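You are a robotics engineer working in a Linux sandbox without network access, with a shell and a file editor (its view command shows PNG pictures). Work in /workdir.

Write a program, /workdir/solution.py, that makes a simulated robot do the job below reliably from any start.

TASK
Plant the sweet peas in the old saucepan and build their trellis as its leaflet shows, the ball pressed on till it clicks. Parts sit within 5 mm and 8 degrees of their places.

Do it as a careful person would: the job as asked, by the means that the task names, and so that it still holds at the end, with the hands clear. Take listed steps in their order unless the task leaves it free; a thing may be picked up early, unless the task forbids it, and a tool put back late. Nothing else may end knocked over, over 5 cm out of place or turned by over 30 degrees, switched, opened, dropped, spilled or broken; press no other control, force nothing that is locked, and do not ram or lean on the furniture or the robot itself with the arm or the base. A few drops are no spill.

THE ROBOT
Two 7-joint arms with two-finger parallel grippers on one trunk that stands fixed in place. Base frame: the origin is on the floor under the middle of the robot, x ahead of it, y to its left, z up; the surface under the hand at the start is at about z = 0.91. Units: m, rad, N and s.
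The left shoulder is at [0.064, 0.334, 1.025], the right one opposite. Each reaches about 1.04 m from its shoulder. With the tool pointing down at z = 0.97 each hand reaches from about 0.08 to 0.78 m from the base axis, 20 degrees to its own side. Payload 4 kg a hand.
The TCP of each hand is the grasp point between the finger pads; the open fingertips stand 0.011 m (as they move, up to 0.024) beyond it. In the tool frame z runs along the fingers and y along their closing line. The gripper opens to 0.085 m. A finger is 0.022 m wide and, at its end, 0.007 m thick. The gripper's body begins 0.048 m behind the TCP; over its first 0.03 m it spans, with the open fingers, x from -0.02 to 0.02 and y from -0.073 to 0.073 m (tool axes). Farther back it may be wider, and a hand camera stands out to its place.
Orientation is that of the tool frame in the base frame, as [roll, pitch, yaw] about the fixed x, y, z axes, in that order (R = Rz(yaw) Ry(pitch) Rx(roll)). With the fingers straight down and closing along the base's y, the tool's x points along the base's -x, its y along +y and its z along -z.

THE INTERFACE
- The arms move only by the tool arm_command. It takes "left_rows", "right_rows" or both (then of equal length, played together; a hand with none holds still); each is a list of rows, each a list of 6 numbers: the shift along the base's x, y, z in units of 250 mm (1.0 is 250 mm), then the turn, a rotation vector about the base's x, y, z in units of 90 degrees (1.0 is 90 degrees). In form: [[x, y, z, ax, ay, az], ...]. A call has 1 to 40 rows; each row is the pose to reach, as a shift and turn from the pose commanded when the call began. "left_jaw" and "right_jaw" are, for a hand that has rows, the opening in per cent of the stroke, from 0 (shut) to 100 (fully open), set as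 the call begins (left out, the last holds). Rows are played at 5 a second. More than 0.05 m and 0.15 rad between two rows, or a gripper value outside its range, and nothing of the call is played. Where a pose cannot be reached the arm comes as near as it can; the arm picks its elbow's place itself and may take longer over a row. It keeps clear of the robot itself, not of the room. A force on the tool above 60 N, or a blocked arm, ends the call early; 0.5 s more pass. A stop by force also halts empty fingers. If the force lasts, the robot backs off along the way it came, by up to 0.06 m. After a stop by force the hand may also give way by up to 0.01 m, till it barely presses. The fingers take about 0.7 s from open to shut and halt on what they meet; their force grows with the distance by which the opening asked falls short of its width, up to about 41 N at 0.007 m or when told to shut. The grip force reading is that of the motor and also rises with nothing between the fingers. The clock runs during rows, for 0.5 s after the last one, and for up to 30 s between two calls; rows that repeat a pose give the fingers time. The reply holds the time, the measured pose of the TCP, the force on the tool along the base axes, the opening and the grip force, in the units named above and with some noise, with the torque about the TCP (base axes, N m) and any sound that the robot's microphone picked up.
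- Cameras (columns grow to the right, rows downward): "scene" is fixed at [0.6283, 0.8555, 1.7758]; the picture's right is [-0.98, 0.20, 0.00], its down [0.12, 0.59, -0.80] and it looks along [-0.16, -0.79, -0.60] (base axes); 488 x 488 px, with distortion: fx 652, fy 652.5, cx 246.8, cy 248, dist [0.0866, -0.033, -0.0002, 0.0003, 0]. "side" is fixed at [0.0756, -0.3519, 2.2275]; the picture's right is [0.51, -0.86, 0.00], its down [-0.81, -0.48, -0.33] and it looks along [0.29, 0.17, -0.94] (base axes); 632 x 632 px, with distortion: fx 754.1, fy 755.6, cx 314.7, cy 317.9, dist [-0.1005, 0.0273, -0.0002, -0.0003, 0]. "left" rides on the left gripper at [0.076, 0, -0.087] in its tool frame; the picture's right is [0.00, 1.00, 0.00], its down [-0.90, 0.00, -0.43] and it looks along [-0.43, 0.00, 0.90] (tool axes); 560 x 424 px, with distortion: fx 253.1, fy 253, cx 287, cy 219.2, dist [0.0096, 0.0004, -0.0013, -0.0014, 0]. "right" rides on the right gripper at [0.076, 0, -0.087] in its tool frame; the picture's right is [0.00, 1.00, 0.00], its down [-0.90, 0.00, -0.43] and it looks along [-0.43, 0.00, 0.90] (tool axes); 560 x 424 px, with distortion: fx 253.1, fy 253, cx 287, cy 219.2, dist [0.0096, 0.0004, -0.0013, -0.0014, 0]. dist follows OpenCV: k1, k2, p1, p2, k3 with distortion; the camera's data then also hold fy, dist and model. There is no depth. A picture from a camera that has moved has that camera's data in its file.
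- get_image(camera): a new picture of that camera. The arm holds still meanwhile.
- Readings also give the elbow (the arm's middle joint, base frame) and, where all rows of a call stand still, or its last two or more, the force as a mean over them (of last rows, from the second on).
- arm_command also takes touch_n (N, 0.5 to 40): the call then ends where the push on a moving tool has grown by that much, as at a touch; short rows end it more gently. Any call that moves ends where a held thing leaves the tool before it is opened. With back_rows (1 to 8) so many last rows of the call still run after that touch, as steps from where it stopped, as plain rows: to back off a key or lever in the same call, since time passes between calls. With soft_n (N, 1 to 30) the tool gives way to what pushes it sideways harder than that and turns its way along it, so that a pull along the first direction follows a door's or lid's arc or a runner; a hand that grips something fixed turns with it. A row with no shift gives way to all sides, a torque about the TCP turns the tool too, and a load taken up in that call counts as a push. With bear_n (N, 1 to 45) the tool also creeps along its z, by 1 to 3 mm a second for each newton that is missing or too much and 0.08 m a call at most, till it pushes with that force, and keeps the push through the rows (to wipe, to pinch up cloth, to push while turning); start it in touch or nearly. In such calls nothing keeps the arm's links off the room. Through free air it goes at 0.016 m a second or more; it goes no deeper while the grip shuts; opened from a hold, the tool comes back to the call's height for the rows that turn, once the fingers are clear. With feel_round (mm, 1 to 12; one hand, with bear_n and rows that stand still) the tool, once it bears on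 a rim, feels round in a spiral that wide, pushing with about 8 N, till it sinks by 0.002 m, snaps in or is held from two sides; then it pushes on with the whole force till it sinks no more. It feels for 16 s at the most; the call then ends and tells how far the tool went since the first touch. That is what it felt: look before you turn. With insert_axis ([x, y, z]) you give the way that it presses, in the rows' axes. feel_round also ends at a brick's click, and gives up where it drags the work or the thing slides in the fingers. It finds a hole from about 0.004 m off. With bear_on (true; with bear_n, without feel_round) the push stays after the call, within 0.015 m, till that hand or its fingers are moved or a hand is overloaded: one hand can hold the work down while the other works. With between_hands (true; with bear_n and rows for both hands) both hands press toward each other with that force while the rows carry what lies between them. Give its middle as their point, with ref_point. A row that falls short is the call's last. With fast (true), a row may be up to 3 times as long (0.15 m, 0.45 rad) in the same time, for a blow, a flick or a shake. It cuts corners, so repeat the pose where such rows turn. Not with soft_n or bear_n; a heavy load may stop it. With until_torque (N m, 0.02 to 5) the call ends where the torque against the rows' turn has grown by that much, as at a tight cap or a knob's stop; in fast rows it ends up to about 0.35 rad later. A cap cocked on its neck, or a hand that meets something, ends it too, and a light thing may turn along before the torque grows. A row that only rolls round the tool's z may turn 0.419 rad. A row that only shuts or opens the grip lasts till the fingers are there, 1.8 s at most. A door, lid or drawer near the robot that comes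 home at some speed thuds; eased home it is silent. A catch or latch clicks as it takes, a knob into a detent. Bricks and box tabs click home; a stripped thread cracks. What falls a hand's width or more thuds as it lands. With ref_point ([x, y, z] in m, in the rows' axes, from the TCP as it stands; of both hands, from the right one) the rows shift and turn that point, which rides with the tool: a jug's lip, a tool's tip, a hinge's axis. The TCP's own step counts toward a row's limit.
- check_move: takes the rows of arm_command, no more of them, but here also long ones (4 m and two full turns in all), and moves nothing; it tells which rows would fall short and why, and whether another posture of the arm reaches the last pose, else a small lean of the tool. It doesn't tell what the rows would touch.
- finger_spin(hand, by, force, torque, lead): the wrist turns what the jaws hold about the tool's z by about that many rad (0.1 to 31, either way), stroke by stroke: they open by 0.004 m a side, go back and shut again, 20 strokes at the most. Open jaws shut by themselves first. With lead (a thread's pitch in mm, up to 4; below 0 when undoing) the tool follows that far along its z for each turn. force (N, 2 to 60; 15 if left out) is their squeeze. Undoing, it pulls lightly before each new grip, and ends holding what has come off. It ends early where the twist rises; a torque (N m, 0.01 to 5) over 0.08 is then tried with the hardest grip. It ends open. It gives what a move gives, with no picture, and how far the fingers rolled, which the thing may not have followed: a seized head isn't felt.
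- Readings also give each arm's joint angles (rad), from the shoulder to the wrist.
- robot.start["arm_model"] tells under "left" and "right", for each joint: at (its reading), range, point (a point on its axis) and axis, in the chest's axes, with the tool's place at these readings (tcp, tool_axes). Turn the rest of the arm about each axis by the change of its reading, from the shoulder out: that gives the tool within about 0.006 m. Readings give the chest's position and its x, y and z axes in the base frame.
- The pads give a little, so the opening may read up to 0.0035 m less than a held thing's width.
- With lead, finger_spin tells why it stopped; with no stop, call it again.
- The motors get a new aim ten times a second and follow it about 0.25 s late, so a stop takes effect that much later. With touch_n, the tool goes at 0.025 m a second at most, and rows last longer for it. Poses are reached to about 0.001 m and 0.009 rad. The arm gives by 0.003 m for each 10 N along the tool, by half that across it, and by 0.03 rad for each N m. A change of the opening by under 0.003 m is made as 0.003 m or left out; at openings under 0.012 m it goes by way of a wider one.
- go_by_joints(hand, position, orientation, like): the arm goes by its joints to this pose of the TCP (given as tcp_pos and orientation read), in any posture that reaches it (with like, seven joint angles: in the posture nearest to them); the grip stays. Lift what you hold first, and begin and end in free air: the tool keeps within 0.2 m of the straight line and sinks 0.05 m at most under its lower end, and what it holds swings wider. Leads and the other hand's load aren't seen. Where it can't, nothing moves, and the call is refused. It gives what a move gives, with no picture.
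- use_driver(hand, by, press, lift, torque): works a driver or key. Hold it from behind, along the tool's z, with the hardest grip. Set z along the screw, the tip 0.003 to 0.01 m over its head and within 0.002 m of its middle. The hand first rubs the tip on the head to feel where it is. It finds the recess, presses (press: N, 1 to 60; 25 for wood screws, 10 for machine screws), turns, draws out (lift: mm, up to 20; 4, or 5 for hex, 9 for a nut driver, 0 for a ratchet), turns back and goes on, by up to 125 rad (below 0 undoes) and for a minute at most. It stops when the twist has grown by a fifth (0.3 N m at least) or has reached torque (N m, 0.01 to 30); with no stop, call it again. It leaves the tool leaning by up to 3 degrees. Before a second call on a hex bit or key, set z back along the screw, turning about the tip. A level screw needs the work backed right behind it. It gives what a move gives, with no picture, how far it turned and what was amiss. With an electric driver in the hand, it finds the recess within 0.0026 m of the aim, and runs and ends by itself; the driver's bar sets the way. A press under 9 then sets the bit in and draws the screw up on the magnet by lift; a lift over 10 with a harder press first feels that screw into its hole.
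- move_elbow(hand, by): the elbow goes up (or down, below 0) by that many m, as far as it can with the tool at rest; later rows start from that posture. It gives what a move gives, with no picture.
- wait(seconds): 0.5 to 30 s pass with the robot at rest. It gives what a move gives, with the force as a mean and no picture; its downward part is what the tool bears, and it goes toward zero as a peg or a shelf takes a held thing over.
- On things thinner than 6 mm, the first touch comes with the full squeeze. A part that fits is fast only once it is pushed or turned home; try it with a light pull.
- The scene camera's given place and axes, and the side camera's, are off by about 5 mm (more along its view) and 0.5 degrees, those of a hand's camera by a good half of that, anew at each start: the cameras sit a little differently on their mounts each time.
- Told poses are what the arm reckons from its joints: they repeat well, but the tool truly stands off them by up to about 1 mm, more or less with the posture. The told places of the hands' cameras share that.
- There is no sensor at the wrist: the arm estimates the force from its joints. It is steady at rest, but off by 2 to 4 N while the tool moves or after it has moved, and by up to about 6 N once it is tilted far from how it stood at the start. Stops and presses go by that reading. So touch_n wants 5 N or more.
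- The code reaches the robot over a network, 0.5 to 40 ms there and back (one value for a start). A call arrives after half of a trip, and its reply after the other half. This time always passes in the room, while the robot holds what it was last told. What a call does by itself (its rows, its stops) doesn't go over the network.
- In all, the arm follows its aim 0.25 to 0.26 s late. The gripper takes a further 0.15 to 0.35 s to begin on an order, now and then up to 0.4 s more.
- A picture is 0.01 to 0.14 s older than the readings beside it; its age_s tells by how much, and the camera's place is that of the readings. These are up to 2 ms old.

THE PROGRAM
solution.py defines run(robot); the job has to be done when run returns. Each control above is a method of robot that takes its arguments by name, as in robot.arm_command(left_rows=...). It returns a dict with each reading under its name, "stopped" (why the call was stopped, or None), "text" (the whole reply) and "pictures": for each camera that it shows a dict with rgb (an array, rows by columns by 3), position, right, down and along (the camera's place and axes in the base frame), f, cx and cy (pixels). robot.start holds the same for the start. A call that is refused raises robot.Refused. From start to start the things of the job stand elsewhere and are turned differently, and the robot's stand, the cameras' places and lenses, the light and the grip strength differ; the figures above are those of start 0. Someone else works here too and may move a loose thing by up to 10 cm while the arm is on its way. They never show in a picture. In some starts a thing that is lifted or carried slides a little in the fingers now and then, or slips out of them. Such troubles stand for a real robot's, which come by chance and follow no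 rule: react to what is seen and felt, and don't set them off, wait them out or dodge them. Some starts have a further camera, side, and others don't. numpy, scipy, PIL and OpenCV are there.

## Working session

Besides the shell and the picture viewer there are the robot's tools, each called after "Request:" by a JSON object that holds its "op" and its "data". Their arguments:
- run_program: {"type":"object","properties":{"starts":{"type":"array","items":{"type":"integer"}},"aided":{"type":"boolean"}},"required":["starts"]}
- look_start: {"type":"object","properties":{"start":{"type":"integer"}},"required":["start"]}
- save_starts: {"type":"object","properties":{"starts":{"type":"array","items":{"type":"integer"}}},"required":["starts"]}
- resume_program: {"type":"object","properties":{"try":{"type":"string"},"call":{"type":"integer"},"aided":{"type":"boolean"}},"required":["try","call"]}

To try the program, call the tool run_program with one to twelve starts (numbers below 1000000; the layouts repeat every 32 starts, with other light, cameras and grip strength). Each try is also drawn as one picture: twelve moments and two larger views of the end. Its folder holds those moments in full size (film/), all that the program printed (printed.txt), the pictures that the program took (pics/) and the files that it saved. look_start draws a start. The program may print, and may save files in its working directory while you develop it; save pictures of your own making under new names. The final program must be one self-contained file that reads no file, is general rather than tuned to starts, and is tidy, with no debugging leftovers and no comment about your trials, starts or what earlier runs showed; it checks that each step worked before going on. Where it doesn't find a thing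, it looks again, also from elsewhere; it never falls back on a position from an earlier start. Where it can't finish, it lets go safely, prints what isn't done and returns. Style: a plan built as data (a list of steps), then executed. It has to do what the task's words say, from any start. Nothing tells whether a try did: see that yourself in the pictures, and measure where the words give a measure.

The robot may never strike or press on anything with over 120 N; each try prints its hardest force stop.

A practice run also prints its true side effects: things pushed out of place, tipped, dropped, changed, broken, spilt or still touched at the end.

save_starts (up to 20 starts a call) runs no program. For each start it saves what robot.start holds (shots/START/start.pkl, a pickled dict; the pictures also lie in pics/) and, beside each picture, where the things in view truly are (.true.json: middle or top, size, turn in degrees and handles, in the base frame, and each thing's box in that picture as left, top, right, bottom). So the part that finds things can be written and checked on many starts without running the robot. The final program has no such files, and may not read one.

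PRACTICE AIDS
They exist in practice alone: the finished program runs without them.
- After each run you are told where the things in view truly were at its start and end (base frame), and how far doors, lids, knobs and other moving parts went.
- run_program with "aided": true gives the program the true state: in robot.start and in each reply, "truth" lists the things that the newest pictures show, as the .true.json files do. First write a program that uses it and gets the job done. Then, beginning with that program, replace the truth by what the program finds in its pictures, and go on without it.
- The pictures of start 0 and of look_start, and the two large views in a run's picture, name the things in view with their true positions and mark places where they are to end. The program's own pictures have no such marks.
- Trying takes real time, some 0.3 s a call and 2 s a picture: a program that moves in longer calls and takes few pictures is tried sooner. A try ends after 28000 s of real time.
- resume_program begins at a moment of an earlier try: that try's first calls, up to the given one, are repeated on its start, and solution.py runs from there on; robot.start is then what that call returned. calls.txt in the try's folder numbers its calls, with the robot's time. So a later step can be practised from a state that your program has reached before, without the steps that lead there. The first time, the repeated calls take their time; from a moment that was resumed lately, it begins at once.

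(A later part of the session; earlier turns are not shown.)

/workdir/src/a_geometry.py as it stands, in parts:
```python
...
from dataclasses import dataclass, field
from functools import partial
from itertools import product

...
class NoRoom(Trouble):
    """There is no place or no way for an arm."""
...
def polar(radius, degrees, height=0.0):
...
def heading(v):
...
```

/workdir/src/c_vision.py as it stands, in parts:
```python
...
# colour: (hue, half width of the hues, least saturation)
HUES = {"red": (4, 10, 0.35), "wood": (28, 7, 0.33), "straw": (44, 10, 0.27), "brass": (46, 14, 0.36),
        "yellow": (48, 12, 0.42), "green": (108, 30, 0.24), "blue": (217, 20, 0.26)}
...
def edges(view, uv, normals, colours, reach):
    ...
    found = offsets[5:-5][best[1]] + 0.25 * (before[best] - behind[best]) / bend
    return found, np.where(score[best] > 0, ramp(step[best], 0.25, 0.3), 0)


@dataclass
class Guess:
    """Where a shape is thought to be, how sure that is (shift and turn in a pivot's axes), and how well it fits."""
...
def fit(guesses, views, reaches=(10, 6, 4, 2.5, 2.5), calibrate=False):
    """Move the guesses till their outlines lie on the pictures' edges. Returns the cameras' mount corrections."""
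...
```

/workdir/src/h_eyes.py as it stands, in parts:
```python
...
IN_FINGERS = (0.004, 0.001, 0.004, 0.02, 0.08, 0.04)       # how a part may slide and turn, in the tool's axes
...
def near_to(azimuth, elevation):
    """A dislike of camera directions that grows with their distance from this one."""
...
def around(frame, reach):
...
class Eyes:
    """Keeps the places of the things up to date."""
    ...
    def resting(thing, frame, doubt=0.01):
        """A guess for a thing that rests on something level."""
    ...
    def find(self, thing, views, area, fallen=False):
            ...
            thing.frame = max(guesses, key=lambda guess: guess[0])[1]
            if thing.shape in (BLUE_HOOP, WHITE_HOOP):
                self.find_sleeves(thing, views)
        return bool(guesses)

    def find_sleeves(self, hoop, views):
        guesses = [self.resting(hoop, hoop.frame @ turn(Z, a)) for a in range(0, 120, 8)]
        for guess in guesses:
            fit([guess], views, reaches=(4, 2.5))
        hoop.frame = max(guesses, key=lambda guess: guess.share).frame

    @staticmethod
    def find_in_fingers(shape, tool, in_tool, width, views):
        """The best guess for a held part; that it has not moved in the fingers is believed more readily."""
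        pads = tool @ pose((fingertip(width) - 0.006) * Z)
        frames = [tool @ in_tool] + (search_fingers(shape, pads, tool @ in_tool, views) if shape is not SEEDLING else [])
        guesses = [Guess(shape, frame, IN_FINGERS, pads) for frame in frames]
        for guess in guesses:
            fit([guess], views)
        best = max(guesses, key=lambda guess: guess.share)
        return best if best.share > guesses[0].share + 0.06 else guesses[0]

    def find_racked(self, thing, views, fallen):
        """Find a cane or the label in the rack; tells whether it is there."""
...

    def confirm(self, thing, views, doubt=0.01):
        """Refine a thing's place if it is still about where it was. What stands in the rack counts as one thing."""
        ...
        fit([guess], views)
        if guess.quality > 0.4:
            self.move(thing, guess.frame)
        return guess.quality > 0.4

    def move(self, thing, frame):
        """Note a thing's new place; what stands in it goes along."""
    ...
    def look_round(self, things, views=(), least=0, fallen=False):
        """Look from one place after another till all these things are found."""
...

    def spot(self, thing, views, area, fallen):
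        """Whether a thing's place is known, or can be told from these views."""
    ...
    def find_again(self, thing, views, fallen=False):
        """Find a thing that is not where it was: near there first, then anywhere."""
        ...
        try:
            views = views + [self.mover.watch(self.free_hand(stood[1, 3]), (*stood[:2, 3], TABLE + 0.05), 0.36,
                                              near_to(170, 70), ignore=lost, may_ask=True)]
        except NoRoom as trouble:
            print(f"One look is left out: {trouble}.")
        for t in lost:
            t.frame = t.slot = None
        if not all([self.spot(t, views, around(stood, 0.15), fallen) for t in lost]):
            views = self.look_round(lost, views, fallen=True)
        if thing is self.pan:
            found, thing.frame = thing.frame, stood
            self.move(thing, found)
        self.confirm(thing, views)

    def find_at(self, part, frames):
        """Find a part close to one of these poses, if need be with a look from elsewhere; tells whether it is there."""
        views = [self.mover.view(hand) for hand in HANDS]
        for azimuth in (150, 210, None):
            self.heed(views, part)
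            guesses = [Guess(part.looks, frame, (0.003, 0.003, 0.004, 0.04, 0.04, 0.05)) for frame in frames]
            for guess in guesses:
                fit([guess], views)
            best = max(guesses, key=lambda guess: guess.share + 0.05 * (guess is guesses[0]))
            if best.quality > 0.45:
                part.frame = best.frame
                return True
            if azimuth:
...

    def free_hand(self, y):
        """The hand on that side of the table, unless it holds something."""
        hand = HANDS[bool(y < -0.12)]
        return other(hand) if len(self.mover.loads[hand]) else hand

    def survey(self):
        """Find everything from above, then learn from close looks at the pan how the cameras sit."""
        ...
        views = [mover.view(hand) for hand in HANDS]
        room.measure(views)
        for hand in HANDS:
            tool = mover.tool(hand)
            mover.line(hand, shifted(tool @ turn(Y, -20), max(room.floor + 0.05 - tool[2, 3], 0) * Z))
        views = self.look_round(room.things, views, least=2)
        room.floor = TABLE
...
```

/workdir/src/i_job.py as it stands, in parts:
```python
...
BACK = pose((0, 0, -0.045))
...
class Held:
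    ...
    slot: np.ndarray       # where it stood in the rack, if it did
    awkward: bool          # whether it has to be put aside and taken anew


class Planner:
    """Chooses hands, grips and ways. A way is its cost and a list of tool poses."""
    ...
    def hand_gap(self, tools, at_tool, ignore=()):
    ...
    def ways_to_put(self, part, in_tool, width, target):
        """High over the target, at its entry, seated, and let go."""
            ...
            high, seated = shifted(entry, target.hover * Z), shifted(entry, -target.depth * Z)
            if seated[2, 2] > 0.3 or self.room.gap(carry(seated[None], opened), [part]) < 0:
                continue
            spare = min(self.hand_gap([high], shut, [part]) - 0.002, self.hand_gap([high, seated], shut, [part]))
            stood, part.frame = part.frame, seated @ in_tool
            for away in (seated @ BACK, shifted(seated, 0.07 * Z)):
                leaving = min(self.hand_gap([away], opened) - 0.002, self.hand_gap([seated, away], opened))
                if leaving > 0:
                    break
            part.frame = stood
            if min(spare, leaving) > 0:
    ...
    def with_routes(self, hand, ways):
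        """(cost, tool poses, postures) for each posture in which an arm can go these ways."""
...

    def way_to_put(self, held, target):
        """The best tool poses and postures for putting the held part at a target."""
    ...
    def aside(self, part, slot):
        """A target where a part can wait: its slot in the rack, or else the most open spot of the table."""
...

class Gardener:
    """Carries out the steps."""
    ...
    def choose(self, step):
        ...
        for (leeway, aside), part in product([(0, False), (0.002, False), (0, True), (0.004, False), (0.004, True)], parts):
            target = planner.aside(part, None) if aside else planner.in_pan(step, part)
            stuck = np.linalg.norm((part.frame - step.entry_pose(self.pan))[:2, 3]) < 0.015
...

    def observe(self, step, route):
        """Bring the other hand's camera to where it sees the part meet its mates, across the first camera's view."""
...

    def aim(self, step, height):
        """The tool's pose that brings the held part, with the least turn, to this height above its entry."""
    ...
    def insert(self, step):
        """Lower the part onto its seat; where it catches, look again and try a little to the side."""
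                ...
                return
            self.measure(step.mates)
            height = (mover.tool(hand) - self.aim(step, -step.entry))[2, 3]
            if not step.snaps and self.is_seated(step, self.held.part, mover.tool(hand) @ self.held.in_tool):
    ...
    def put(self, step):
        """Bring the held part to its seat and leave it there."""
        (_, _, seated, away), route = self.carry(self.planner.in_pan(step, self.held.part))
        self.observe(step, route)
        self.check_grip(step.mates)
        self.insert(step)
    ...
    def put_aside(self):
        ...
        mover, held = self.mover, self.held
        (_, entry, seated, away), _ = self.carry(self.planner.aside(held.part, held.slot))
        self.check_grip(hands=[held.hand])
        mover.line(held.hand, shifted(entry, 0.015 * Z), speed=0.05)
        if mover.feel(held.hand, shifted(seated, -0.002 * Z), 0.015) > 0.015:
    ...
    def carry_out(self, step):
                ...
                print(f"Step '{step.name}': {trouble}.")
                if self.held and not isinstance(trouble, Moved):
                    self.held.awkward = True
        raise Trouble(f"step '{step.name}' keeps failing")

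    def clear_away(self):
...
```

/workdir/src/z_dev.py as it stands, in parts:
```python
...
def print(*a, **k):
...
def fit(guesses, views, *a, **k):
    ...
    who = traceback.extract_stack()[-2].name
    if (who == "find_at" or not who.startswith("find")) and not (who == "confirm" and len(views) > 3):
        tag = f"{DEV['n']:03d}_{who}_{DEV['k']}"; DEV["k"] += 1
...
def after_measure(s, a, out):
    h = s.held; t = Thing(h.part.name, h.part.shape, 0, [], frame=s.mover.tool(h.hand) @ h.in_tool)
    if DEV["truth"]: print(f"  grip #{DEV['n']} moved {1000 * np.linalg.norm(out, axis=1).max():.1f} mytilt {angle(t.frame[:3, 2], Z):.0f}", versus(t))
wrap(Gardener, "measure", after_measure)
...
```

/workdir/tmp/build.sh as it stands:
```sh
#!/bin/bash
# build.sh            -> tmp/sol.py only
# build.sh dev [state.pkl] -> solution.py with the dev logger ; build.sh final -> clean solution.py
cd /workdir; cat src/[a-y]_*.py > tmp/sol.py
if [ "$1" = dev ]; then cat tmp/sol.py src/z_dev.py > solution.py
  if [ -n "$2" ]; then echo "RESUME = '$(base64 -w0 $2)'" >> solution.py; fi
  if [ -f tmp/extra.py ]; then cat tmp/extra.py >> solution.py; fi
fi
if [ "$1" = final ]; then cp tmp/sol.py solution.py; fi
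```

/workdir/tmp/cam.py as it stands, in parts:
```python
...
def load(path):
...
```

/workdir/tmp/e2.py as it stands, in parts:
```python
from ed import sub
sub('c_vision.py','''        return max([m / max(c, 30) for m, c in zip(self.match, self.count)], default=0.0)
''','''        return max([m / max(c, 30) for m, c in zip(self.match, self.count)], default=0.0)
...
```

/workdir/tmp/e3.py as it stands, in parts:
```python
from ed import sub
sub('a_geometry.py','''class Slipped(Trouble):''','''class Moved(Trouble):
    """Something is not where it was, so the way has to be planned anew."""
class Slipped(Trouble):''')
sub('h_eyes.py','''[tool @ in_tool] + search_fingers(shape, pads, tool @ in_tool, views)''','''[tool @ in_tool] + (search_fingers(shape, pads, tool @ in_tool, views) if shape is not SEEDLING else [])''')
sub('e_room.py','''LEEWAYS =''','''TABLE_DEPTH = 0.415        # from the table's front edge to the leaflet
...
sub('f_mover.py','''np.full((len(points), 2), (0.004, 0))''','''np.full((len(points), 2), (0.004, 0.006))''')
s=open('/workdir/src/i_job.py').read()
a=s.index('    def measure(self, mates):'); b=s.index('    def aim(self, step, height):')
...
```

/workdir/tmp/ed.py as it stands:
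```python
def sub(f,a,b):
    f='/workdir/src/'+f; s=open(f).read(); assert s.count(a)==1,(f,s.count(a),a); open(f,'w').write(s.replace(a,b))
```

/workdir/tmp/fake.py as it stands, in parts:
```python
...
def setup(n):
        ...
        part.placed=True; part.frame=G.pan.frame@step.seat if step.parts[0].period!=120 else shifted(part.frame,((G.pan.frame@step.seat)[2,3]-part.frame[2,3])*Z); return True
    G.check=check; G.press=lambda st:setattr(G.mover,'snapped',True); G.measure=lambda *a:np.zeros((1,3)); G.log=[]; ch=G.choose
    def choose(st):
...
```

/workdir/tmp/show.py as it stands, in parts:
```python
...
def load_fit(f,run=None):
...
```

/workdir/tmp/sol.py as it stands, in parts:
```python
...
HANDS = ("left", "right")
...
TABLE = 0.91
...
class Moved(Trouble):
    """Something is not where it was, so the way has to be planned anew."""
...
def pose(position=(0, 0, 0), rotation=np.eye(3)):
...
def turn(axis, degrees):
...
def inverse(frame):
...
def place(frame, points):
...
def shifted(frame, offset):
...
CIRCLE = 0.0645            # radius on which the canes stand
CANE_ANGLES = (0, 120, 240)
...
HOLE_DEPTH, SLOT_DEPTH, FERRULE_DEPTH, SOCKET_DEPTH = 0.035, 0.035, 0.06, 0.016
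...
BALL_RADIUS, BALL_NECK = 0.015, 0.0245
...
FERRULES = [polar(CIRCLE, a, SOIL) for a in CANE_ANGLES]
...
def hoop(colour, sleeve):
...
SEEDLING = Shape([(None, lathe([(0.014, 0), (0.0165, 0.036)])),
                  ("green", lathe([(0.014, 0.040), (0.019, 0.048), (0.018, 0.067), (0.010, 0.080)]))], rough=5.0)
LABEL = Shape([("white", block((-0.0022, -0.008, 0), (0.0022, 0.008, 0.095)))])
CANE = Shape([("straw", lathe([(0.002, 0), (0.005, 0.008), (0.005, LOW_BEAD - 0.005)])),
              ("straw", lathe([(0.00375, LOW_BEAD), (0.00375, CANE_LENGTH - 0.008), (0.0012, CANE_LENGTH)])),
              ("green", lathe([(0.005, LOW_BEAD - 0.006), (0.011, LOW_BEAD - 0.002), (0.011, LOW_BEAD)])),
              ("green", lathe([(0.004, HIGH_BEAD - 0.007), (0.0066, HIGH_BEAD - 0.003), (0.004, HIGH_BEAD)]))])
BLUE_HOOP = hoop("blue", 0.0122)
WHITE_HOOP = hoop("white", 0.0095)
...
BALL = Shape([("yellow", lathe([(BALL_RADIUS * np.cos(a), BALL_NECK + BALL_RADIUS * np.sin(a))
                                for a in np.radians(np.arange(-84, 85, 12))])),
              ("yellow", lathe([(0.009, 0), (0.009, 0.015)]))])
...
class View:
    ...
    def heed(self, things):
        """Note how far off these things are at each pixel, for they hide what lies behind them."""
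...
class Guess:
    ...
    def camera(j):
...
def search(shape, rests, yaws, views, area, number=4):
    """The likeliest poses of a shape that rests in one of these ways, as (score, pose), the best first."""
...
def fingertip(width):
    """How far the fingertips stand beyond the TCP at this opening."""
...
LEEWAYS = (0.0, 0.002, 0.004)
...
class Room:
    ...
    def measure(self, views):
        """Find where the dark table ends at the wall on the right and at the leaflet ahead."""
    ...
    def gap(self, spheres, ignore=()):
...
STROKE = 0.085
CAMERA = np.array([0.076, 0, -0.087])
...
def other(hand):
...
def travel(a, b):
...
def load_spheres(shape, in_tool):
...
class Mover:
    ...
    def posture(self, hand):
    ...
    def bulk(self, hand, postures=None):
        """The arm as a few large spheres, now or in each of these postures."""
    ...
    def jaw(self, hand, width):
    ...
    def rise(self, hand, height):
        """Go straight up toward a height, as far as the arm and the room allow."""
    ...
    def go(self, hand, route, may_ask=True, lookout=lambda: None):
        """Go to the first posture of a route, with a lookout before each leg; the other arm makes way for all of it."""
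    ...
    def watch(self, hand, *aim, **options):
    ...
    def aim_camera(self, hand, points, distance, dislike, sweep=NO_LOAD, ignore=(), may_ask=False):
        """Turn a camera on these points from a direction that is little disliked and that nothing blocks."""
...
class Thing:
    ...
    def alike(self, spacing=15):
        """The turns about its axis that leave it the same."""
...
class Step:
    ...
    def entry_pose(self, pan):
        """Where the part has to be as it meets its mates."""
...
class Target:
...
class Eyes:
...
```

```bash
cd /workdir; rm -rf /tmp/src_bak2; cp -r src /tmp/src_bak2; cd tmp; cat > e4.py <<'E'
from ed import sub
sub('c_vision.py','"brass": (46, 14, 0.36)','"brass": (46, 8, 0.32)')
sub('c_vision.py','''    return found



def search_fingers''','''    return found


def search_fingers''')
# ---- eyes
sub('h_eyes.py','''            if thing.shape in (BLUE_HOOP, WHITE_HOOP):
                self.find_sleeves(thing, views)
        return bool(guesses)

    def find_sleeves(self, hoop, views):
        guesses = [self.resting(hoop, hoop.frame @ turn(Z, a)) for a in range(0, 120, 8)]
        for guess in guesses:
            fit([guess], views, reaches=(4, 2.5))
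        hoop.frame = max(guesses, key=lambda guess: guess.share).frame

    @staticmethod
    def find_in_fingers(shape, tool, in_tool, width, views):
        """The best guess for a held part; that it has not moved in the fingers is believed more readily."""
        pads = tool @ pose((fingertip(width) - 0.006) * Z)
        frames = [tool @ in_tool] + (search_fingers(shape, pads, tool @ in_tool, views) if shape is not SEEDLING else [])
        guesses = [Guess(shape, frame, IN_FINGERS, pads) for frame in frames]
        for guess in guesses:
            fit([guess], views)
        best = max(guesses, key=lambda guess: guess.share)
        return best if best.share > guesses[0].share + 0.06 else guesses[0]
''','''            self.find_turn(thing, views, 0)
        return bool(guesses)

    def find_turn(self, thing, views, margin):
        """Hoops and the ball look much the same however they are turned, so try all turns; a new one has to win by a margin."""
        if thing.shape in (BLUE_HOOP, WHITE_HOOP, BALL):
            centre = pose(place(thing.frame, BALL_NECK * Z * (thing.shape is BALL)))
            guesses = [self.resting(thing, centre @ turn(Z, a) @ inverse(centre) @ thing.frame)
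                       for a in np.linspace(0, thing.period or 360, 16, endpoint=False)]
            for guess in guesses:
                fit([guess], views, reaches=(4, 4, 2.5))
            thing.frame = max(guesses, key=lambda guess: guess.share + margin * (guess is guesses[0])).frame

    @staticmethod
    def find_in_fingers(shape, pads, frame, views, anywhere):
        """The best guess for a held part. That it has slid or turned far is believed only if that fits much better."""
        guesses = [Guess(shape, frame, IN_FINGERS, pads)]
        fit(guesses, views)
        if anywhere and guesses[0].share < 0.7 and shape is not SEEDLING:
            for guess in [Guess(shape, other_frame, IN_FINGERS, pads) for other_frame in search_fingers(shape, pads, frame, views)]:
                fit([guess], views)
                if guess.quality > 0.55 and guess.share > guesses[0].share + 0.15:
                    guesses.append(guess)
        return max(guesses, key=lambda guess: guess.share)
''')
sub('h_eyes.py','''        if guess.quality > 0.4:
            self.move(thing, guess.frame)
        return''','''        if guess.quality > 0.4:
            self.move(thing, guess.frame)
            self.find_turn(thing, views, 0.08)
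        return''')
sub('h_eyes.py','''        for t in lost:
            t.frame = t.slot = None
        if not all([self.spot(t, views, around(stood, 0.15), fallen) for t in lost]):
            views = self.look_round(lost, views, fallen=True)
        if thing is self.pan:
            found, thing.frame = thing.frame, stood
            self.move(thing, found)
        self.confirm(thing, views)
''','''        for t in lost:
            t.frame = t.slot = None
        try:
            if not all([self.spot(t, views, around(stood, 0.15), fallen) for t in lost]):
                views = self.look_round(lost, views, fallen=True)
        finally:
            if thing is self.pan:
                found, thing.frame = thing.frame, stood
                self.move(thing, stood if found is None else found)
        self.confirm(thing, views)

    def check_pan(self, hand):
        """Look down on the pan with this hand; if it has been moved, find it and plan anew."""
        stood = self.pan.frame
        view = self.mover.watch(hand, place(stood, FERRULES), 0.28, lambda _, elevation: abs(elevation - 55) / 20)
        if not self.confirm(self.pan, [view]):
            self.find_again(self.pan, [view])
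        if np.abs(place(self.pan.frame, FERRULES) - place(stood, FERRULES)).max() > 0.004:
            print("The saucepan has been moved.")
        raise Moved("the saucepan needed another look")
''')
sub('h_eyes.py','''        room.measure(views)
        for thing in room.things:
            if thing.slot is None:''','''        room.measure(views)
        ball = next(thing for thing in room.things if thing.shape is BALL)
        views += self.look_down(ball.frame, 0.25, [ball])
        for thing in room.things:
            if thing.slot is None:''')
sub('h_eyes.py','''        try:
            views = views + [self.mover.watch(self.free_hand(stood[1, 3]), (*stood[:2, 3], TABLE + 0.05), 0.36,
                                              near_to(170, 70), ignore=lost, may_ask=True)]
        except NoRoom as trouble:
            print(f"One look is left out: {trouble}.")
''','''        views = views + self.look_down(stood, 0.36, lost)
''')
sub('h_eyes.py','''    def spot(self, thing''','''    def look_down(self, frame, distance, ignore):
        """A view from above of the table at this place, if a free hand can get there."""
        hand = HANDS[bool(frame[1, 3] < -0.12)]
        try:
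            return [self.mover.watch(other(hand) if len(self.mover.loads[hand]) else hand, (*frame[:2, 3], TABLE + 0.04),
                                     distance, near_to(170, 70), ignore=ignore, may_ask=True)]
        except NoRoom as trouble:
            print(f"One look is left out: {trouble}.")
            return []

    def spot(self, thing''')
sub('h_eyes.py','''    def free_hand(self, y):
        """The hand on that side of the table, unless it holds something."""
        hand = HANDS[bool(y < -0.12)]
        return other(hand) if len(self.mover.loads[hand]) else hand

''','')
E
python e4.py; cd ..; bash tmp/build.sh; cd tmp; cat > t17.py <<'E'
# two-view in-finger search: false accepts and detection of simulated slides
from show import *
W={'SEEDLING':0.036,'LABEL':0.016,'CANE':0.008,'BLUE_HOOP':0.0244,'WHITE_HOOP':0.0186,'DOME':0.007,'BALL':0.03}
res={}
for run in sys.argv[1:]:
  last=None
  for f in sorted(glob.glob(f'/workdir/runs/{run}/fit_*_measure*.pkl')):
    n=int(f.split('fit_')[1][:3]); d=pickle.load(open(f,'rb'))
    if len(d['views'])<2 or (run[-2:] in ('t9','12','t0') and n>160) or (run[-1] in '58' and d['before'][0][0]=='BALL'): continue
    first=not last or n-last>14
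    if not first and n-last>4: continue
    if first: last=n
    d=load_fit(f); name,_,_,pads=d['before'][0]; true=d['after'][0]; shape=d['shapes'][0]; out=[]
    for sl,deg in ((0,0),(0.008,0),(0.016,0),(0.004,12),(0.003,-40))[:5 if first else 1]:
        prior=shifted(pads@turn(Y,deg)@inverse(pads)@true,sl*Z)
        g=Eyes.find_in_fingers(shape,pads,prior,d['views'],True); e=np.linalg.norm(place(g.frame,shape.sparse)-place(true,shape.sparse),axis=1).max()
        res.setdefault((name,sl,deg),[]).append((round(1000*e),round(g.share,2)))
for k,v in sorted(res.items()): print(k,len(v),'share %.2f..%.2f'%(min(s for e,s in v),max(s for e,s in v)),'bad',[x for x in v if x[0]>3])
E
export OMP_NUM_THREADS=1 OPENBLAS_NUM_THREADS=1; (python t17.py 022_start{0,4,5,6,9} > f1.txt 2>&1 &  python t17.py 022_start{3,7,8,10,12} > f2.txt 2>&1; wait); cat f1.txt; echo; cat f2.txt
```

```text
('BALL', 0, 0) 4 share 0.58..0.75 bad []
('BALL', 0.003, -40) 2 share 0.66..0.68 bad [(19, 0.66)]
('BALL', 0.004, 12) 2 share 0.67..0.70 bad []
('BALL', 0.008, 0) 2 share 0.19..0.68 bad [(6, 0.19)]
('BALL', 0.016, 0) 2 share 0.05..0.66 bad [(15, 0.05)]
('BLUE_HOOP', 0, 0) 6 share 0.89..0.94 bad []
('BLUE_HOOP', 0.003, -40) 3 share 0.89..0.94 bad []
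('BLUE_HOOP', 0.004, 12) 3 share 0.89..0.94 bad []
('BLUE_HOOP', 0.008, 0) 3 share 0.89..0.94 bad []
('BLUE_HOOP', 0.016, 0) 3 share 0.90..0.94 bad []
('CANE', 0, 0) 18 share 0.67..0.86 bad []
('CANE', 0.003, -40) 10 share 0.70..0.85 bad []
('CANE', 0.004, 12) 10 share 0.65..0.86 bad []
('CANE', 0.008, 0) 10 share 0.68..0.81 bad [(7, 0.75), (4, 0.76), (4, 0.74), (6, 0.78)]
('CANE', 0.016, 0) 10 share 0.63..0.83 bad [(14, 0.7), (13, 0.72), (13, 0.7), (12, 0.73), (14, 0.73), (12, 0.63), (13, 0.68), (15, 0.74)]
('DOME', 0, 0) 6 share 0.87..0.93 bad []
('DOME', 0.003, -40) 3 share 0.87..0.93 bad []
('DOME', 0.004, 12) 3 share 0.81..0.93 bad []
('DOME', 0.008, 0) 3 share 0.87..0.93 bad []
('DOME', 0.016, 0) 3 share 0.87..0.93 bad []
('LABEL', 0, 0) 10 share 0.50..0.85 bad []
('LABEL', 0.003, -40) 5 share 0.50..0.65 bad [(11, 0.56)]
('LABEL', 0.004, 12) 5 share 0.50..0.63 bad [(13, 0.51)]
('LABEL', 0.008, 0) 5 share 0.41..0.53 bad [(6, 0.44), (7, 0.53), (10, 0.45), (10, 0.42), (6, 0.41)]
('LABEL', 0.016, 0) 5 share 0.36..0.54 bad [(15, 0.49), (15, 0.42), (13, 0.36)]
('SEEDLING', 0, 0) 30 share 0.32..0.61 bad []
('SEEDLING', 0.003, -40) 15 share 0.20..0.55 bad [(36, 0.43), (37, 0.46), (32, 0.21), (37, 0.41), (35, 0.2), (37, 0.55), (36, 0.28), (36, 0.24), (36, 0.47), (37, 0.31), (36, 0.41), (37, 0.41), (37, 0.36), (36, 0.35), (35, 0.4)]
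('SEEDLING', 0.004, 12) 15 share 0.32..0.49 bad [(10, 0.49), (11, 0.32), (11, 0.35), (11, 0.41), (11, 0.42), (11, 0.44), (12, 0.49), (12, 0.35), (11, 0.49), (11, 0.35), (12, 0.36), (10, 0.46), (12, 0.42), (11, 0.41), (12, 0.4)]
('SEEDLING', 0.008, 0) 15 share 0.23..0.55 bad [(5, 0.48), (6, 0.35), (7, 0.23), (6, 0.48), (7, 0.42), (7, 0.48), (7, 0.5), (7, 0.36), (5, 0.55), (6, 0.4), (6, 0.34), (7, 0.49), (4, 0.45), (6, 0.44)]
('SEEDLING', 0.016, 0) 15 share 0.05..0.23 bad [(16, 0.05), (15, 0.22), (16, 0.19), (15, 0.17), (15, 0.11), (18, 0.15), (15, 0.23), (15, 0.12), (16, 0.17), (17, 0.1), (16, 0.16), (16, 0.06), (15, 0.12), (16, 0.08), (16, 0.06)]
('WHITE_HOOP', 0, 0) 6 share 0.30..0.52 bad []
('WHITE_HOOP', 0.003, -40) 3 share 0.07..0.51 bad [(49, 0.07)]
('WHITE_HOOP', 0.004, 12) 3 share 0.10..0.51 bad [(18, 0.1)]
('WHITE_HOOP', 0.008, 0) 3 share 0.15..0.51 bad [(9, 0.15)]
('WHITE_HOOP', 0.016, 0) 3 share 0.07..0.51 bad [(18, 0.07)]

('BALL', 0, 0) 4 share 0.66..0.79 bad []
('BALL', 0.003, -40) 2 share 0.65..0.75 bad [(18, 0.75)]
('BALL', 0.004, 12) 2 share 0.66..0.74 bad [(5, 0.66)]
('BALL', 0.008, 0) 2 share 0.62..0.65 bad [(7, 0.62)]
('BALL', 0.016, 0) 2 share 0.03..0.04 bad [(14, 0.03), (15, 0.04)]
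('BLUE_HOOP', 0, 0) 7 share 0.91..0.93 bad []
('BLUE_HOOP', 0.003, -40) 4 share 0.91..0.93 bad []
('BLUE_HOOP', 0.004, 12) 4 share 0.91..0.93 bad []
('BLUE_HOOP', 0.008, 0) 4 share 0.91..0.93 bad []
('BLUE_HOOP', 0.016, 0) 4 share 0.91..0.93 bad []
('CANE', 0, 0) 26 share 0.72..0.89 bad []
('CANE', 0.003, -40) 15 share 0.72..0.90 bad [(7, 0.82)]
('CANE', 0.004, 12) 15 share 0.59..0.91 bad [(9, 0.59), (16, 0.79), (4, 0.82)]
('CANE', 0.008, 0) 15 share 0.65..0.88 bad [(7, 0.76), (5, 0.81), (4, 0.88), (6, 0.65), (5, 0.74), (7, 0.7)]
('CANE', 0.016, 0) 15 share 0.59..0.87 bad [(10, 0.69), (15, 0.74), (12, 0.76), (13, 0.87), (13, 0.71), (14, 0.64), (14, 0.59), (16, 0.66), (13, 0.69), (14, 0.64), (8, 0.81), (16, 0.67), (5, 0.85)]
('DOME', 0, 0) 7 share 0.81..0.92 bad []
('DOME', 0.003, -40) 4 share 0.81..0.92 bad []
('DOME', 0.004, 12) 4 share 0.75..0.92 bad []
('DOME', 0.008, 0) 4 share 0.81..0.92 bad []
('DOME', 0.016, 0) 4 share 0.81..0.92 bad []
('LABEL', 0, 0) 10 share 0.49..0.83 bad []
('LABEL', 0.003, -40) 5 share 0.44..0.62 bad [(4, 0.44)]
('LABEL', 0.004, 12) 5 share 0.44..0.62 bad [(4, 0.44)]
('LABEL', 0.008, 0) 5 share 0.40..0.52 bad [(7, 0.4), (8, 0.48), (7, 0.52), (6, 0.47), (8, 0.5)]
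('LABEL', 0.016, 0) 5 share 0.40..0.60 bad [(15, 0.42), (15, 0.48), (16, 0.4)]
('SEEDLING', 0, 0) 30 share 0.32..0.60 bad []
('SEEDLING', 0.003, -40) 15 share 0.28..0.57 bad [(35, 0.28), (36, 0.42), (38, 0.36), (37, 0.4), (37, 0.41), (36, 0.37), (37, 0.39), (37, 0.47), (36, 0.32), (35, 0.51), (36, 0.57), (36, 0.28), (37, 0.31), (35, 0.35), (37, 0.46)]
('SEEDLING', 0.004, 12) 15 share 0.34..0.53 bad [(12, 0.38), (12, 0.49), (12, 0.41), (11, 0.47), (11, 0.45), (12, 0.46), (11, 0.47), (11, 0.41), (12, 0.34), (11, 0.53), (11, 0.43), (11, 0.41), (12, 0.37), (11, 0.46), (11, 0.48)]
('SEEDLING', 0.008, 0) 15 share 0.31..0.51 bad [(7, 0.31), (7, 0.48), (6, 0.44), (6, 0.47), (6, 0.31), (6, 0.43), (6, 0.45), (6, 0.48), (7, 0.37), (5, 0.51), (5, 0.48), (7, 0.33), (7, 0.4), (6, 0.48), (6, 0.49)]
('SEEDLING', 0.016, 0) 15 share 0.01..0.35 bad [(15, 0.18), (16, 0.07), (17, 0.01), (16, 0.09), (17, 0.13), (17, 0.11), (15, 0.35), (16, 0.19), (16, 0.04), (15, 0.1), (18, 0.08), (15, 0.07), (15, 0.14), (17, 0.1), (16, 0.07)]
('WHITE_HOOP', 0, 0) 8 share 0.30..0.55 bad []
('WHITE_HOOP', 0.003, -40) 4 share 0.04..0.51 bad [(47, 0.09), (48, 0.04)]
('WHITE_HOOP', 0.004, 12) 4 share 0.12..0.52 bad [(18, 0.13), (20, 0.12)]
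('WHITE_HOOP', 0.008, 0) 4 share 0.14..0.51 bad [(10, 0.17), (9, 0.14)]
('WHITE_HOOP', 0.016, 0) 4 share 0.10..0.51 bad [(17, 0.1), (20, 0.1)]
```

```bash
cd /workdir/tmp; cat > e5.py <<'E'
from ed import sub
s=open('/workdir/src/h_eyes.py').read(); a=s.index('    @staticmethod\n    def find_in_fingers'); b=s.index('    def find_racked')
s=s[:a]+'''    @staticmethod
    def find_in_fingers(shape, pads, frame, views, free):
        """The best guess for a held part, which may have sunk or, if it hangs free, turned.

        The farther a guess is from where the part was, the better it has to fit."""
        guesses = [Guess(shape, frame, IN_FINGERS, pads)]
        fit(guesses, views)
        frames = [shifted(frame, -depth * Z) for depth in (0.006, 0.012, 0.018, 0.024)]
        if free and shape is not SEEDLING:
            frames += search_fingers(shape, pads, frame, views)
        for guess in [Guess(shape, other_frame, IN_FINGERS, pads) for other_frame in frames]:
            fit([guess], views)
            if guess.quality > 0.45:
                guesses.append(guess)

        def merit(guess):
            moved = np.linalg.norm(place(guess.frame, shape.sparse) - place(frame, shape.sparse), axis=1).max()
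            return guess.share - min(PEN * moved, 0.15) - BASE * (guess is not guesses[0])

        return max(guesses, key=merit)

'''+s[b:]
s=s.replace('PEN','1.5').replace('BASE','0.01')
open('/workdir/src/h_eyes.py','w').write(s)
E
python e5.py; cd ..; bash tmp/build.sh; cd tmp; sed -i 's/((0,0),(0.008,0),(0.016,0),(0.004,12),(0.003,-40))/((0,0),(0.008,0),(0.016,0),(0.004,12))/; s/print(k,len(v).*/print(k,len(v),[x for x in v if x[0]>3]) if any(x[0]>3 for x in v) else 0/' t17.py
export OMP_NUM_THREADS=1 OPENBLAS_NUM_THREADS=1; time (python t17.py 022_start{0,4,5,6,9} > f1.txt 2>&1 &  python t17.py 022_start{3,7,8,10,12} > f2.txt 2>&1; wait); cut -c1-200 f1.txt; echo; cut -c1-200 f2.txt
```

```text
('LABEL', 0.004, 12) 5 [(13, 0.51)]
('SEEDLING', 0.004, 12) 15 [(10, 0.49), (11, 0.39), (11, 0.35), (11, 0.43), (11, 0.46), (10, 0.46), (12, 0.49), (12, 0.44), (11, 0.54), (11, 0.41), (11, 0.39), (10, 0.46), (11, 0.45), (11, 0.41), (10,
('SEEDLING', 0.008, 0) 15 [(5, 0.48), (7, 0.23), (6, 0.48), (5, 0.55), (6, 0.4), (7, 0.49), (4, 0.45)]
('SEEDLING', 0.016, 0) 15 [(16, 0.19), (8, 0.45), (4, 0.53), (7, 0.56), (9, 0.49), (4, 0.45)]

('BALL', 0.004, 12) 2 [(5, 0.66)]
('CANE', 0, 0) 26 [(7, 0.8)]
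('CANE', 0.004, 12) 15 [(7, 0.83), (16, 0.79), (4, 0.82)]
('CANE', 0.008, 0) 15 [(4, 0.81), (9, 0.82)]
('CANE', 0.016, 0) 15 [(8, 0.81), (5, 0.85)]
('LABEL', 0, 0) 10 [(5, 0.77)]
('LABEL', 0.004, 12) 5 [(4, 0.44)]
('SEEDLING', 0, 0) 30 [(4, 0.56)]
('SEEDLING', 0.004, 12) 15 [(12, 0.38), (12, 0.49), (12, 0.45), (10, 0.5), (11, 0.45), (11, 0.51), (11, 0.53), (11, 0.46), (12, 0.42), (10, 0.58), (13, 0.47), (11, 0.41), (11, 0.43), (11, 0.46), (11, 
('SEEDLING', 0.008, 0) 15 [(7, 0.31), (7, 0.48), (6, 0.44), (4, 0.55), (5, 0.48)]
('SEEDLING', 0.016, 0) 15 [(4, 0.49), (4, 0.4)]
real	2m9.591s
user	3m46.683s
sys	0m0.530s
```

```bash
cd /workdir; for s in 0 3 4 5 6 7 8 9 10 12; do echo "$s: $(grep 'grip #' runs/022_start$s/log.txt | awk '{ if ($6<6) { match($0,/err\[[^]]*\]/); e=substr($0,RSTART+4,RLENGTH-5); split(e,a," "); if (a[3]>3.2||a[3]<-3.2) printf "%s %s %s dz%s; ", $2,$7,$8,a[3] } }' | cut -c1-330)"; done
```

```text
0: #118 seedling 1: dz4.5; #121 seedling 1: dz5.1; #127 seedling 1: dz4.7; 
3: 
4: 
5: #197 label: err[-0.6 dz3.9; #426 ball: err[-0.9 dz14.5; #428 ball: err[-1.0 dz14.6; #437 ball: err[-6.1 dz14.1; #440 ball: err[-7.0 dz15.6; #724 ball: err[-10.5 dz19.8; 
6: 
7: 
8: #337 dome: err[-3.5 dz5.1; 
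9: #134 seedling 3: dz3.5; #200 label: err[0.1 dz3.5; #277 label: err[-0.3 dz3.3; 
10: #143 label: err[-0.1 dz6.0; #149 label: err[-0.1 dz3.9; 
12: #165 label: err[-1.5 dz4.3; #167 label: err[2.5 dz5.0; #169 label: err[1.7 dz5.2; 
```

```bash
cd /workdir/tmp; cat > e6.py <<'E'
from ed import sub
f='i_job.py'
sub(f,'''    awkward: bool          # whether it has to be put aside and taken anew
''','''    awkward: bool          # whether it has to be put aside and taken anew
    mishaps: int = 0
    doubts: set = field(default_factory=set)    # what has been given a second look on its way
''')
sub(f,'''            if seated[2, 2] > 0.3 or self.room.gap(carry(seated[None], opened), [part]) < 0:
                continue
            spare = min(self.hand_gap([high], shut, [part]) - 0.002, self.hand_gap([high, seated], shut, [part]))
            stood, part.frame = part.frame, seated @ in_tool
            for away in (seated @ BACK, shifted(seated, 0.07 * Z)):
                leaving = min(self.hand_gap([away], opened) - 0.002, self.hand_gap([seated, away], opened))
                if leaving > 0:
                    break
''','''            if seated[2, 2] > 0.65 or self.room.gap(carry(seated[None], opened), [part]) < 0:
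                continue
            spare = min(self.hand_gap([high], shut, [part]) - 0.002, self.hand_gap([high, seated], shut, [part]))
            stood, part.frame = part.frame, seated @ in_tool
            touching = min(self.hand_gap([seated], opened) - 0.0005, 0)
            for away in (seated @ BACK, shifted(seated, 0.07 * Z)):
                leaving = min(self.hand_gap([away], opened) - 0.002, self.hand_gap([seated, away], opened) - touching)
                if leaving > 0:
                    break
''')
s=open('/workdir/src/'+f).read()
a=s.index('    def way_to_put'); b=s.index('class Gardener')
s=s[:a]+'''    def way_to_put(self, held, targets):
        """The best tool poses and postures for putting the held part at the first of these targets that it can reach."""
        leeways = [leeway for leeway in LEEWAYS if leeway >= self.room.leeway]
        for target, self.room.leeway in product(targets, leeways):
            options = self.with_routes(held.hand, self.ways_to_put(held.part, held.in_tool, held.width, target))
            if options:
                here = self.mover.posture(held.hand)
                return min(options, key=lambda option: option[0] + 0.5 * travel(option[2][0], here))[1:]
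        held.awkward = True
        raise NoRoom(f"the {held.part.name} cannot be put there as it is held")

    def in_pan(self, step, part):
        """The step's seat as a target."""
        entry, low = step.entry_pose(self.pan), step.mates[0] is self.pan
        return Target([entry @ same for same in part.alike()], step.entry - max(step.drop, 0), 0.06 if low else 0.035)

    def on_table(self, part, leans=(np.eye(4),)):
        """The most open spot of the table as a target; the part may arrive with a lean that it loses when let go."""
        room = self.room
        spots = np.array(list(product(np.arange(max(0.28, room.back - 0.33), room.back - 0.13, 0.01),
                                      np.arange(room.wall + 0.14, room.wall + 0.66, 0.01))))
        others = np.vstack([place(t.frame, t.shape.sparse) for t in room.things if t is not part and t.frame is not None])
        spot = spots[cKDTree(others[:, :2]).query(spots)[0].argmax()]
        rest, entries = part.rests[-1 if part.shape in (CANE, LABEL) else 0], []
        for yaw, same, lean in product(range(0, 360, 20), part.alike(30) if rest[2, 2] < 0.9 else [np.eye(4)], leans):
            frame = turn(Z, yaw) @ rest @ same @ lean
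            foot = np.r_[place(frame, part.shape.middle)[:2], place(frame, part.shape.cloud)[:, 2].min()]
            entries.append(shifted(frame, (*spot, TABLE) - foot))
        return Target(entries, 0.0, 0.06)

    def asides(self, held):
        """Targets where the held part can wait, the best first."""
        part, closing = held.part, held.in_tool[1, :3]
        targets = [self.on_table(part, [turn(closing, way * lean) for way in ((1, -1) if lean else (1,))])
                   for lean in (0, 15, 30, 45, 60, 90)]
        if held.slot is not None:
            entry = self.rack.frame @ held.slot @ pose(SLOT_DEPTH * Z)
            targets.insert(0, Target([entry @ same for same in part.alike()], SLOT_DEPTH, 0.02))
        return targets


'''+s[b:]
s=s.replace('planner.aside(part, None) if aside','planner.on_table(part) if aside')
a=s.index('    def observe'); b=s.index('    def aim(')
s=s[:a]+'''    def observe(self, points, elevation, route):
        """Bring the other hand's camera to where it sees these points across the view of the holding hand's camera."""
        hand = self.held.hand
        own = heading(self.mover.tool(hand)[:3, 1]) + 90

        def dislike(azimuth, above):
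            return abs(above - elevation) / 20 + 3 * np.cos(np.radians(azimuth - own)) ** 2

        self.mover.jaw(other(hand), STROKE)
        try:
            self.mover.aim_camera(other(hand), points, 0.24, dislike, np.vstack(self.mover.bulk(hand, route)))
        except NoRoom:
            print("The second camera finds no good place; going on with what it sees.")

    def pads(self):
        return self.mover.tool(self.held.hand) @ pose((fingertip(self.held.width) - 0.006) * Z)

    def measure(self, mates=(), free=True):
        """Find the held part and its mates in new pictures; returns how its points have moved and if a mate was seen."""
        held, views = self.held, [self.mover.view(hand) for hand in HANDS]
        tool, shape = self.mover.tool(held.hand), held.part.shape
        self.eyes.heed(views, *mates)
        part = self.eyes.find_in_fingers(shape, self.pads(), tool @ held.in_tool, views, free)
        guesses = [Guess(mate.looks, mate.frame, (0.002, 0.002, 0.0005, *[0.002 if mate is self.pan else 0.015] * 2, 0.02))
                   for mate in mates]
        fit([part] + guesses, views)
        seen = [(mate, guess) for mate, guess in zip(mates, guesses) if guess.quality > 0.25]
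        for mate, guess in seen:
            mate.frame = guess.frame
        before = place(tool @ held.in_tool, shape.sparse)
        if part.quality > 0.25:
            held.in_tool = inverse(tool) @ part.frame
            self.mover.loads[held.hand] = load_spheres(shape, held.in_tool)
        return place(tool @ held.in_tool, shape.sparse) - before, bool(seen)

    def check_grip(self, mates=()):
        """Measure, and plan anew if the part has slid in the fingers or its mates are not where they were."""
        (moves, seen), held = self.measure(mates), self.held
        if np.linalg.norm(moves, axis=1).max() > 0.008:
            self.mover.rise(held.hand, self.mover.tool(held.hand)[2, 3] - moves[:, 2].min())
            raise Moved(f"the {held.part.name} has slid in the fingers")
        if mates and not seen and "pan" not in held.doubts:
            held.doubts.add("pan")
            self.eyes.check_pan(other(held.hand))

    def glance(self):
        """On the way, see with the holding hand's camera if the part is still in place; if in doubt, fetch the other."""
        held, shape = self.held, self.held.part.shape
        if "grip" in held.doubts or "white" in shape.inner:
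            return
        guess = Guess(shape, self.mover.tool(held.hand) @ held.in_tool, IN_FINGERS, self.pads())
        fit([guess], [self.mover.view(held.hand)])
        if guess.quality < 0.35:
            held.doubts.add("grip")
            self.observe(place(guess.frame, shape.middle), 20, self.mover.posture(held.hand)[None])
            self.check_grip()
            raise Moved(f"the {held.part.name} needed another look")

    def carry(self, targets):
        """Bring the held part over a target, with an eye on the grip; returns the way down and the arm's route."""
        tools, route = self.planner.way_to_put(self.held, targets)
        self.mover.go(self.held.hand, route, lookout=self.glance)
        return tools, route

'''+s[b:]
open('/workdir/src/'+f,'w').write(s)
sub(f,'''            self.measure(step.mates)
            height''','''            self.measure(step.mates, free=False)
            height''')
sub(f,'''        (_, _, seated, away), route = self.carry(self.planner.in_pan(step, self.held.part))
        self.observe(step, route)
''','''        (_, _, seated, away), route = self.carry([self.planner.in_pan(step, self.held.part)])
        points = place(step.entry_pose(self.pan), [polar(CIRCLE, a) for a in CANE_ANGLES] if len(step.mates) == 3 else [0 * Z])
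        self.observe(np.vstack([points, points + 0.015 * Z]), 40 if step.mates[0] is self.pan else 20, route)
''')
sub(f,'''        (_, entry, seated, away), _ = self.carry(self.planner.aside(held.part, held.slot))
        self.check_grip(hands=[held.hand])
''','''        (_, entry, seated, away), _ = self.carry(self.planner.asides(held))
''')
sub(f,'''                if self.held and not isinstance(trouble, Moved):
                    self.held.awkward = True
''','''                if self.held and not isinstance(trouble, Moved):
                    self.held.mishaps += 1
                    self.held.awkward |= self.held.mishaps > 1
''')
sub('a_geometry.py','from functools import partial\n','from functools import partial\n')
# dev logger
sub('z_dev.py','np.linalg.norm(out, axis=1).max():.1f}','np.linalg.norm(out[0], axis=1).max():.1f}')
sub('z_dev.py','if (who == "find_at" or not who.startswith("find"))','if (who == "find_at" or not who.startswith("find") or (who == "find_turn" and 0))')
E
python e6.py; cd ..; bash tmp/build.sh; sed -i 's/G.measure=lambda \*a:np.zeros((1,3))/G.measure=lambda *a,**k:(np.zeros((1,3)),True); G.glance=lambda:None/' tmp/fake.py; cd tmp; python fake.py 3 2>&1 | tail -15; grep -n "own = " -B3 -A3 ../src/i_job.py
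```

```text
== 3 wall -0.599 back 0.719
survey cpu 7.1 sim 77 calls 30
plant seedling 1               [right aside 0 lee 0 w 0.038 tilt 0 cost 0.0] cpu 3.1 sim 30 calls 18
plant seedling 2               [right aside 0 lee 0 w 0.038 tilt 0 cost 0.0] cpu 3.3 sim 30 calls 20
plant seedling 3               [right aside 0 lee 0 w 0.038 tilt 0 cost 0.0] cpu 3.4 sim 36 calls 22
stand the label in its slot    [right aside 0 lee 0 w 0.016 tilt 56 cost 1.6] cpu 2.8 sim 41 calls 22
stand cane 1 in its ferrule    [right aside 0 lee 0 w 0.008 tilt 60 cost 0.2] cpu 1.9 sim 25 calls 17
stand cane 2 in its ferrule    [right aside 0 lee 0 w 0.008 tilt 60 cost 0.2] cpu 2.2 sim 27 calls 18
stand cane 3 in its ferrule    [right aside 0 lee 0 w 0.008 tilt 60 cost 0.2] cpu 1.8 sim 27 calls 17
slide on the blue hoop         [right aside 0 lee 0 w 0.0244 tilt 50 cost 0.0] cpu 2.7 sim 51 calls 25
slide on the white hoop        [right aside 0 lee 0 w 0.0186 tilt 40 cost 0.5] cpu 4.0 sim 57 calls 29
set the dome on the canes      [right aside 0 lee 0 w 0.007 tilt 45 cost 0.0] cpu 3.0 sim 33 calls 23
press on the ball              [right aside 0 lee 0 w 0.03 tilt 60 cost 0.8] cpu 5.1 sim 30 calls 19
196-    def observe(self, points, elevation, route):
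197-        """Bring the other hand's camera to where it sees these points across the view of the holding hand's camera."""
198-        hand = self.held.hand
199:        own = heading(self.mover.tool(hand)[:3, 1]) + 90
200-
201-        def dislike(azimuth, above):
202-            return abs(above - elevation) / 20 + 3 * np.cos(np.radians(azimuth - own)) ** 2
```

```bash
cd /workdir/tmp; python - <<'E'
from ed import sub
sub('i_job.py','''        own = heading(self.mover.tool(hand)[:3, 1]) + 90
''','''        own = heading(place(self.mover.tool(hand), CAMERA) - np.reshape(points, (-1, 3)).mean(0))
''')
sub('a_geometry.py','from functools import partial\n','from functools import partial\n')
E
cd ..; bash tmp/build.sh dev; python -m pyflakes tmp/sol.py 2>&1 | head; python -c "
import ast;ast.parse(open('solution.py').read())"; ls tmp/extra.py; cat > tmp/sum.py <<'E'
"""sum.py RUNPREFIX : events of each run"""
import glob,sys,re
for r in sorted(glob.glob(f'/workdir/runs/{sys.argv[1]}_*'),key=lambda r:int(r.split('start')[1])):
    L=open(r+'/log.txt').read().splitlines(); n=0; ev=[]; t=0
    for l in L:
        m=re.search(r'#(\d+) t(\d+)',l)
        if m: n,t=m.groups()
        if not l.startswith((' ','==','choose','wall')) : ev.append(f'#{n} '+re.sub(r"^Step '[^']*': ",'',l)[:90])
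        if l.startswith('choose') and ('aside True' in l or 'leeway 0.0' in l): ev.append(f'#{n} ['+' '.join(l.split()[1:9])+']')
    out=[]
    for e in ev:
        if out and out[-1].split(' ',1)[1].rstrip('+')==e.split(' ',1)[1]: out[-1]+='+'
        else: out.append(e)
    print(r.split('_')[-1],f't{t}',' | '.join(out)[:700])
E
```

```text
python3.13: No module named pyflakesls: cannot access 'tmp/extra.py': No such file or directory
```

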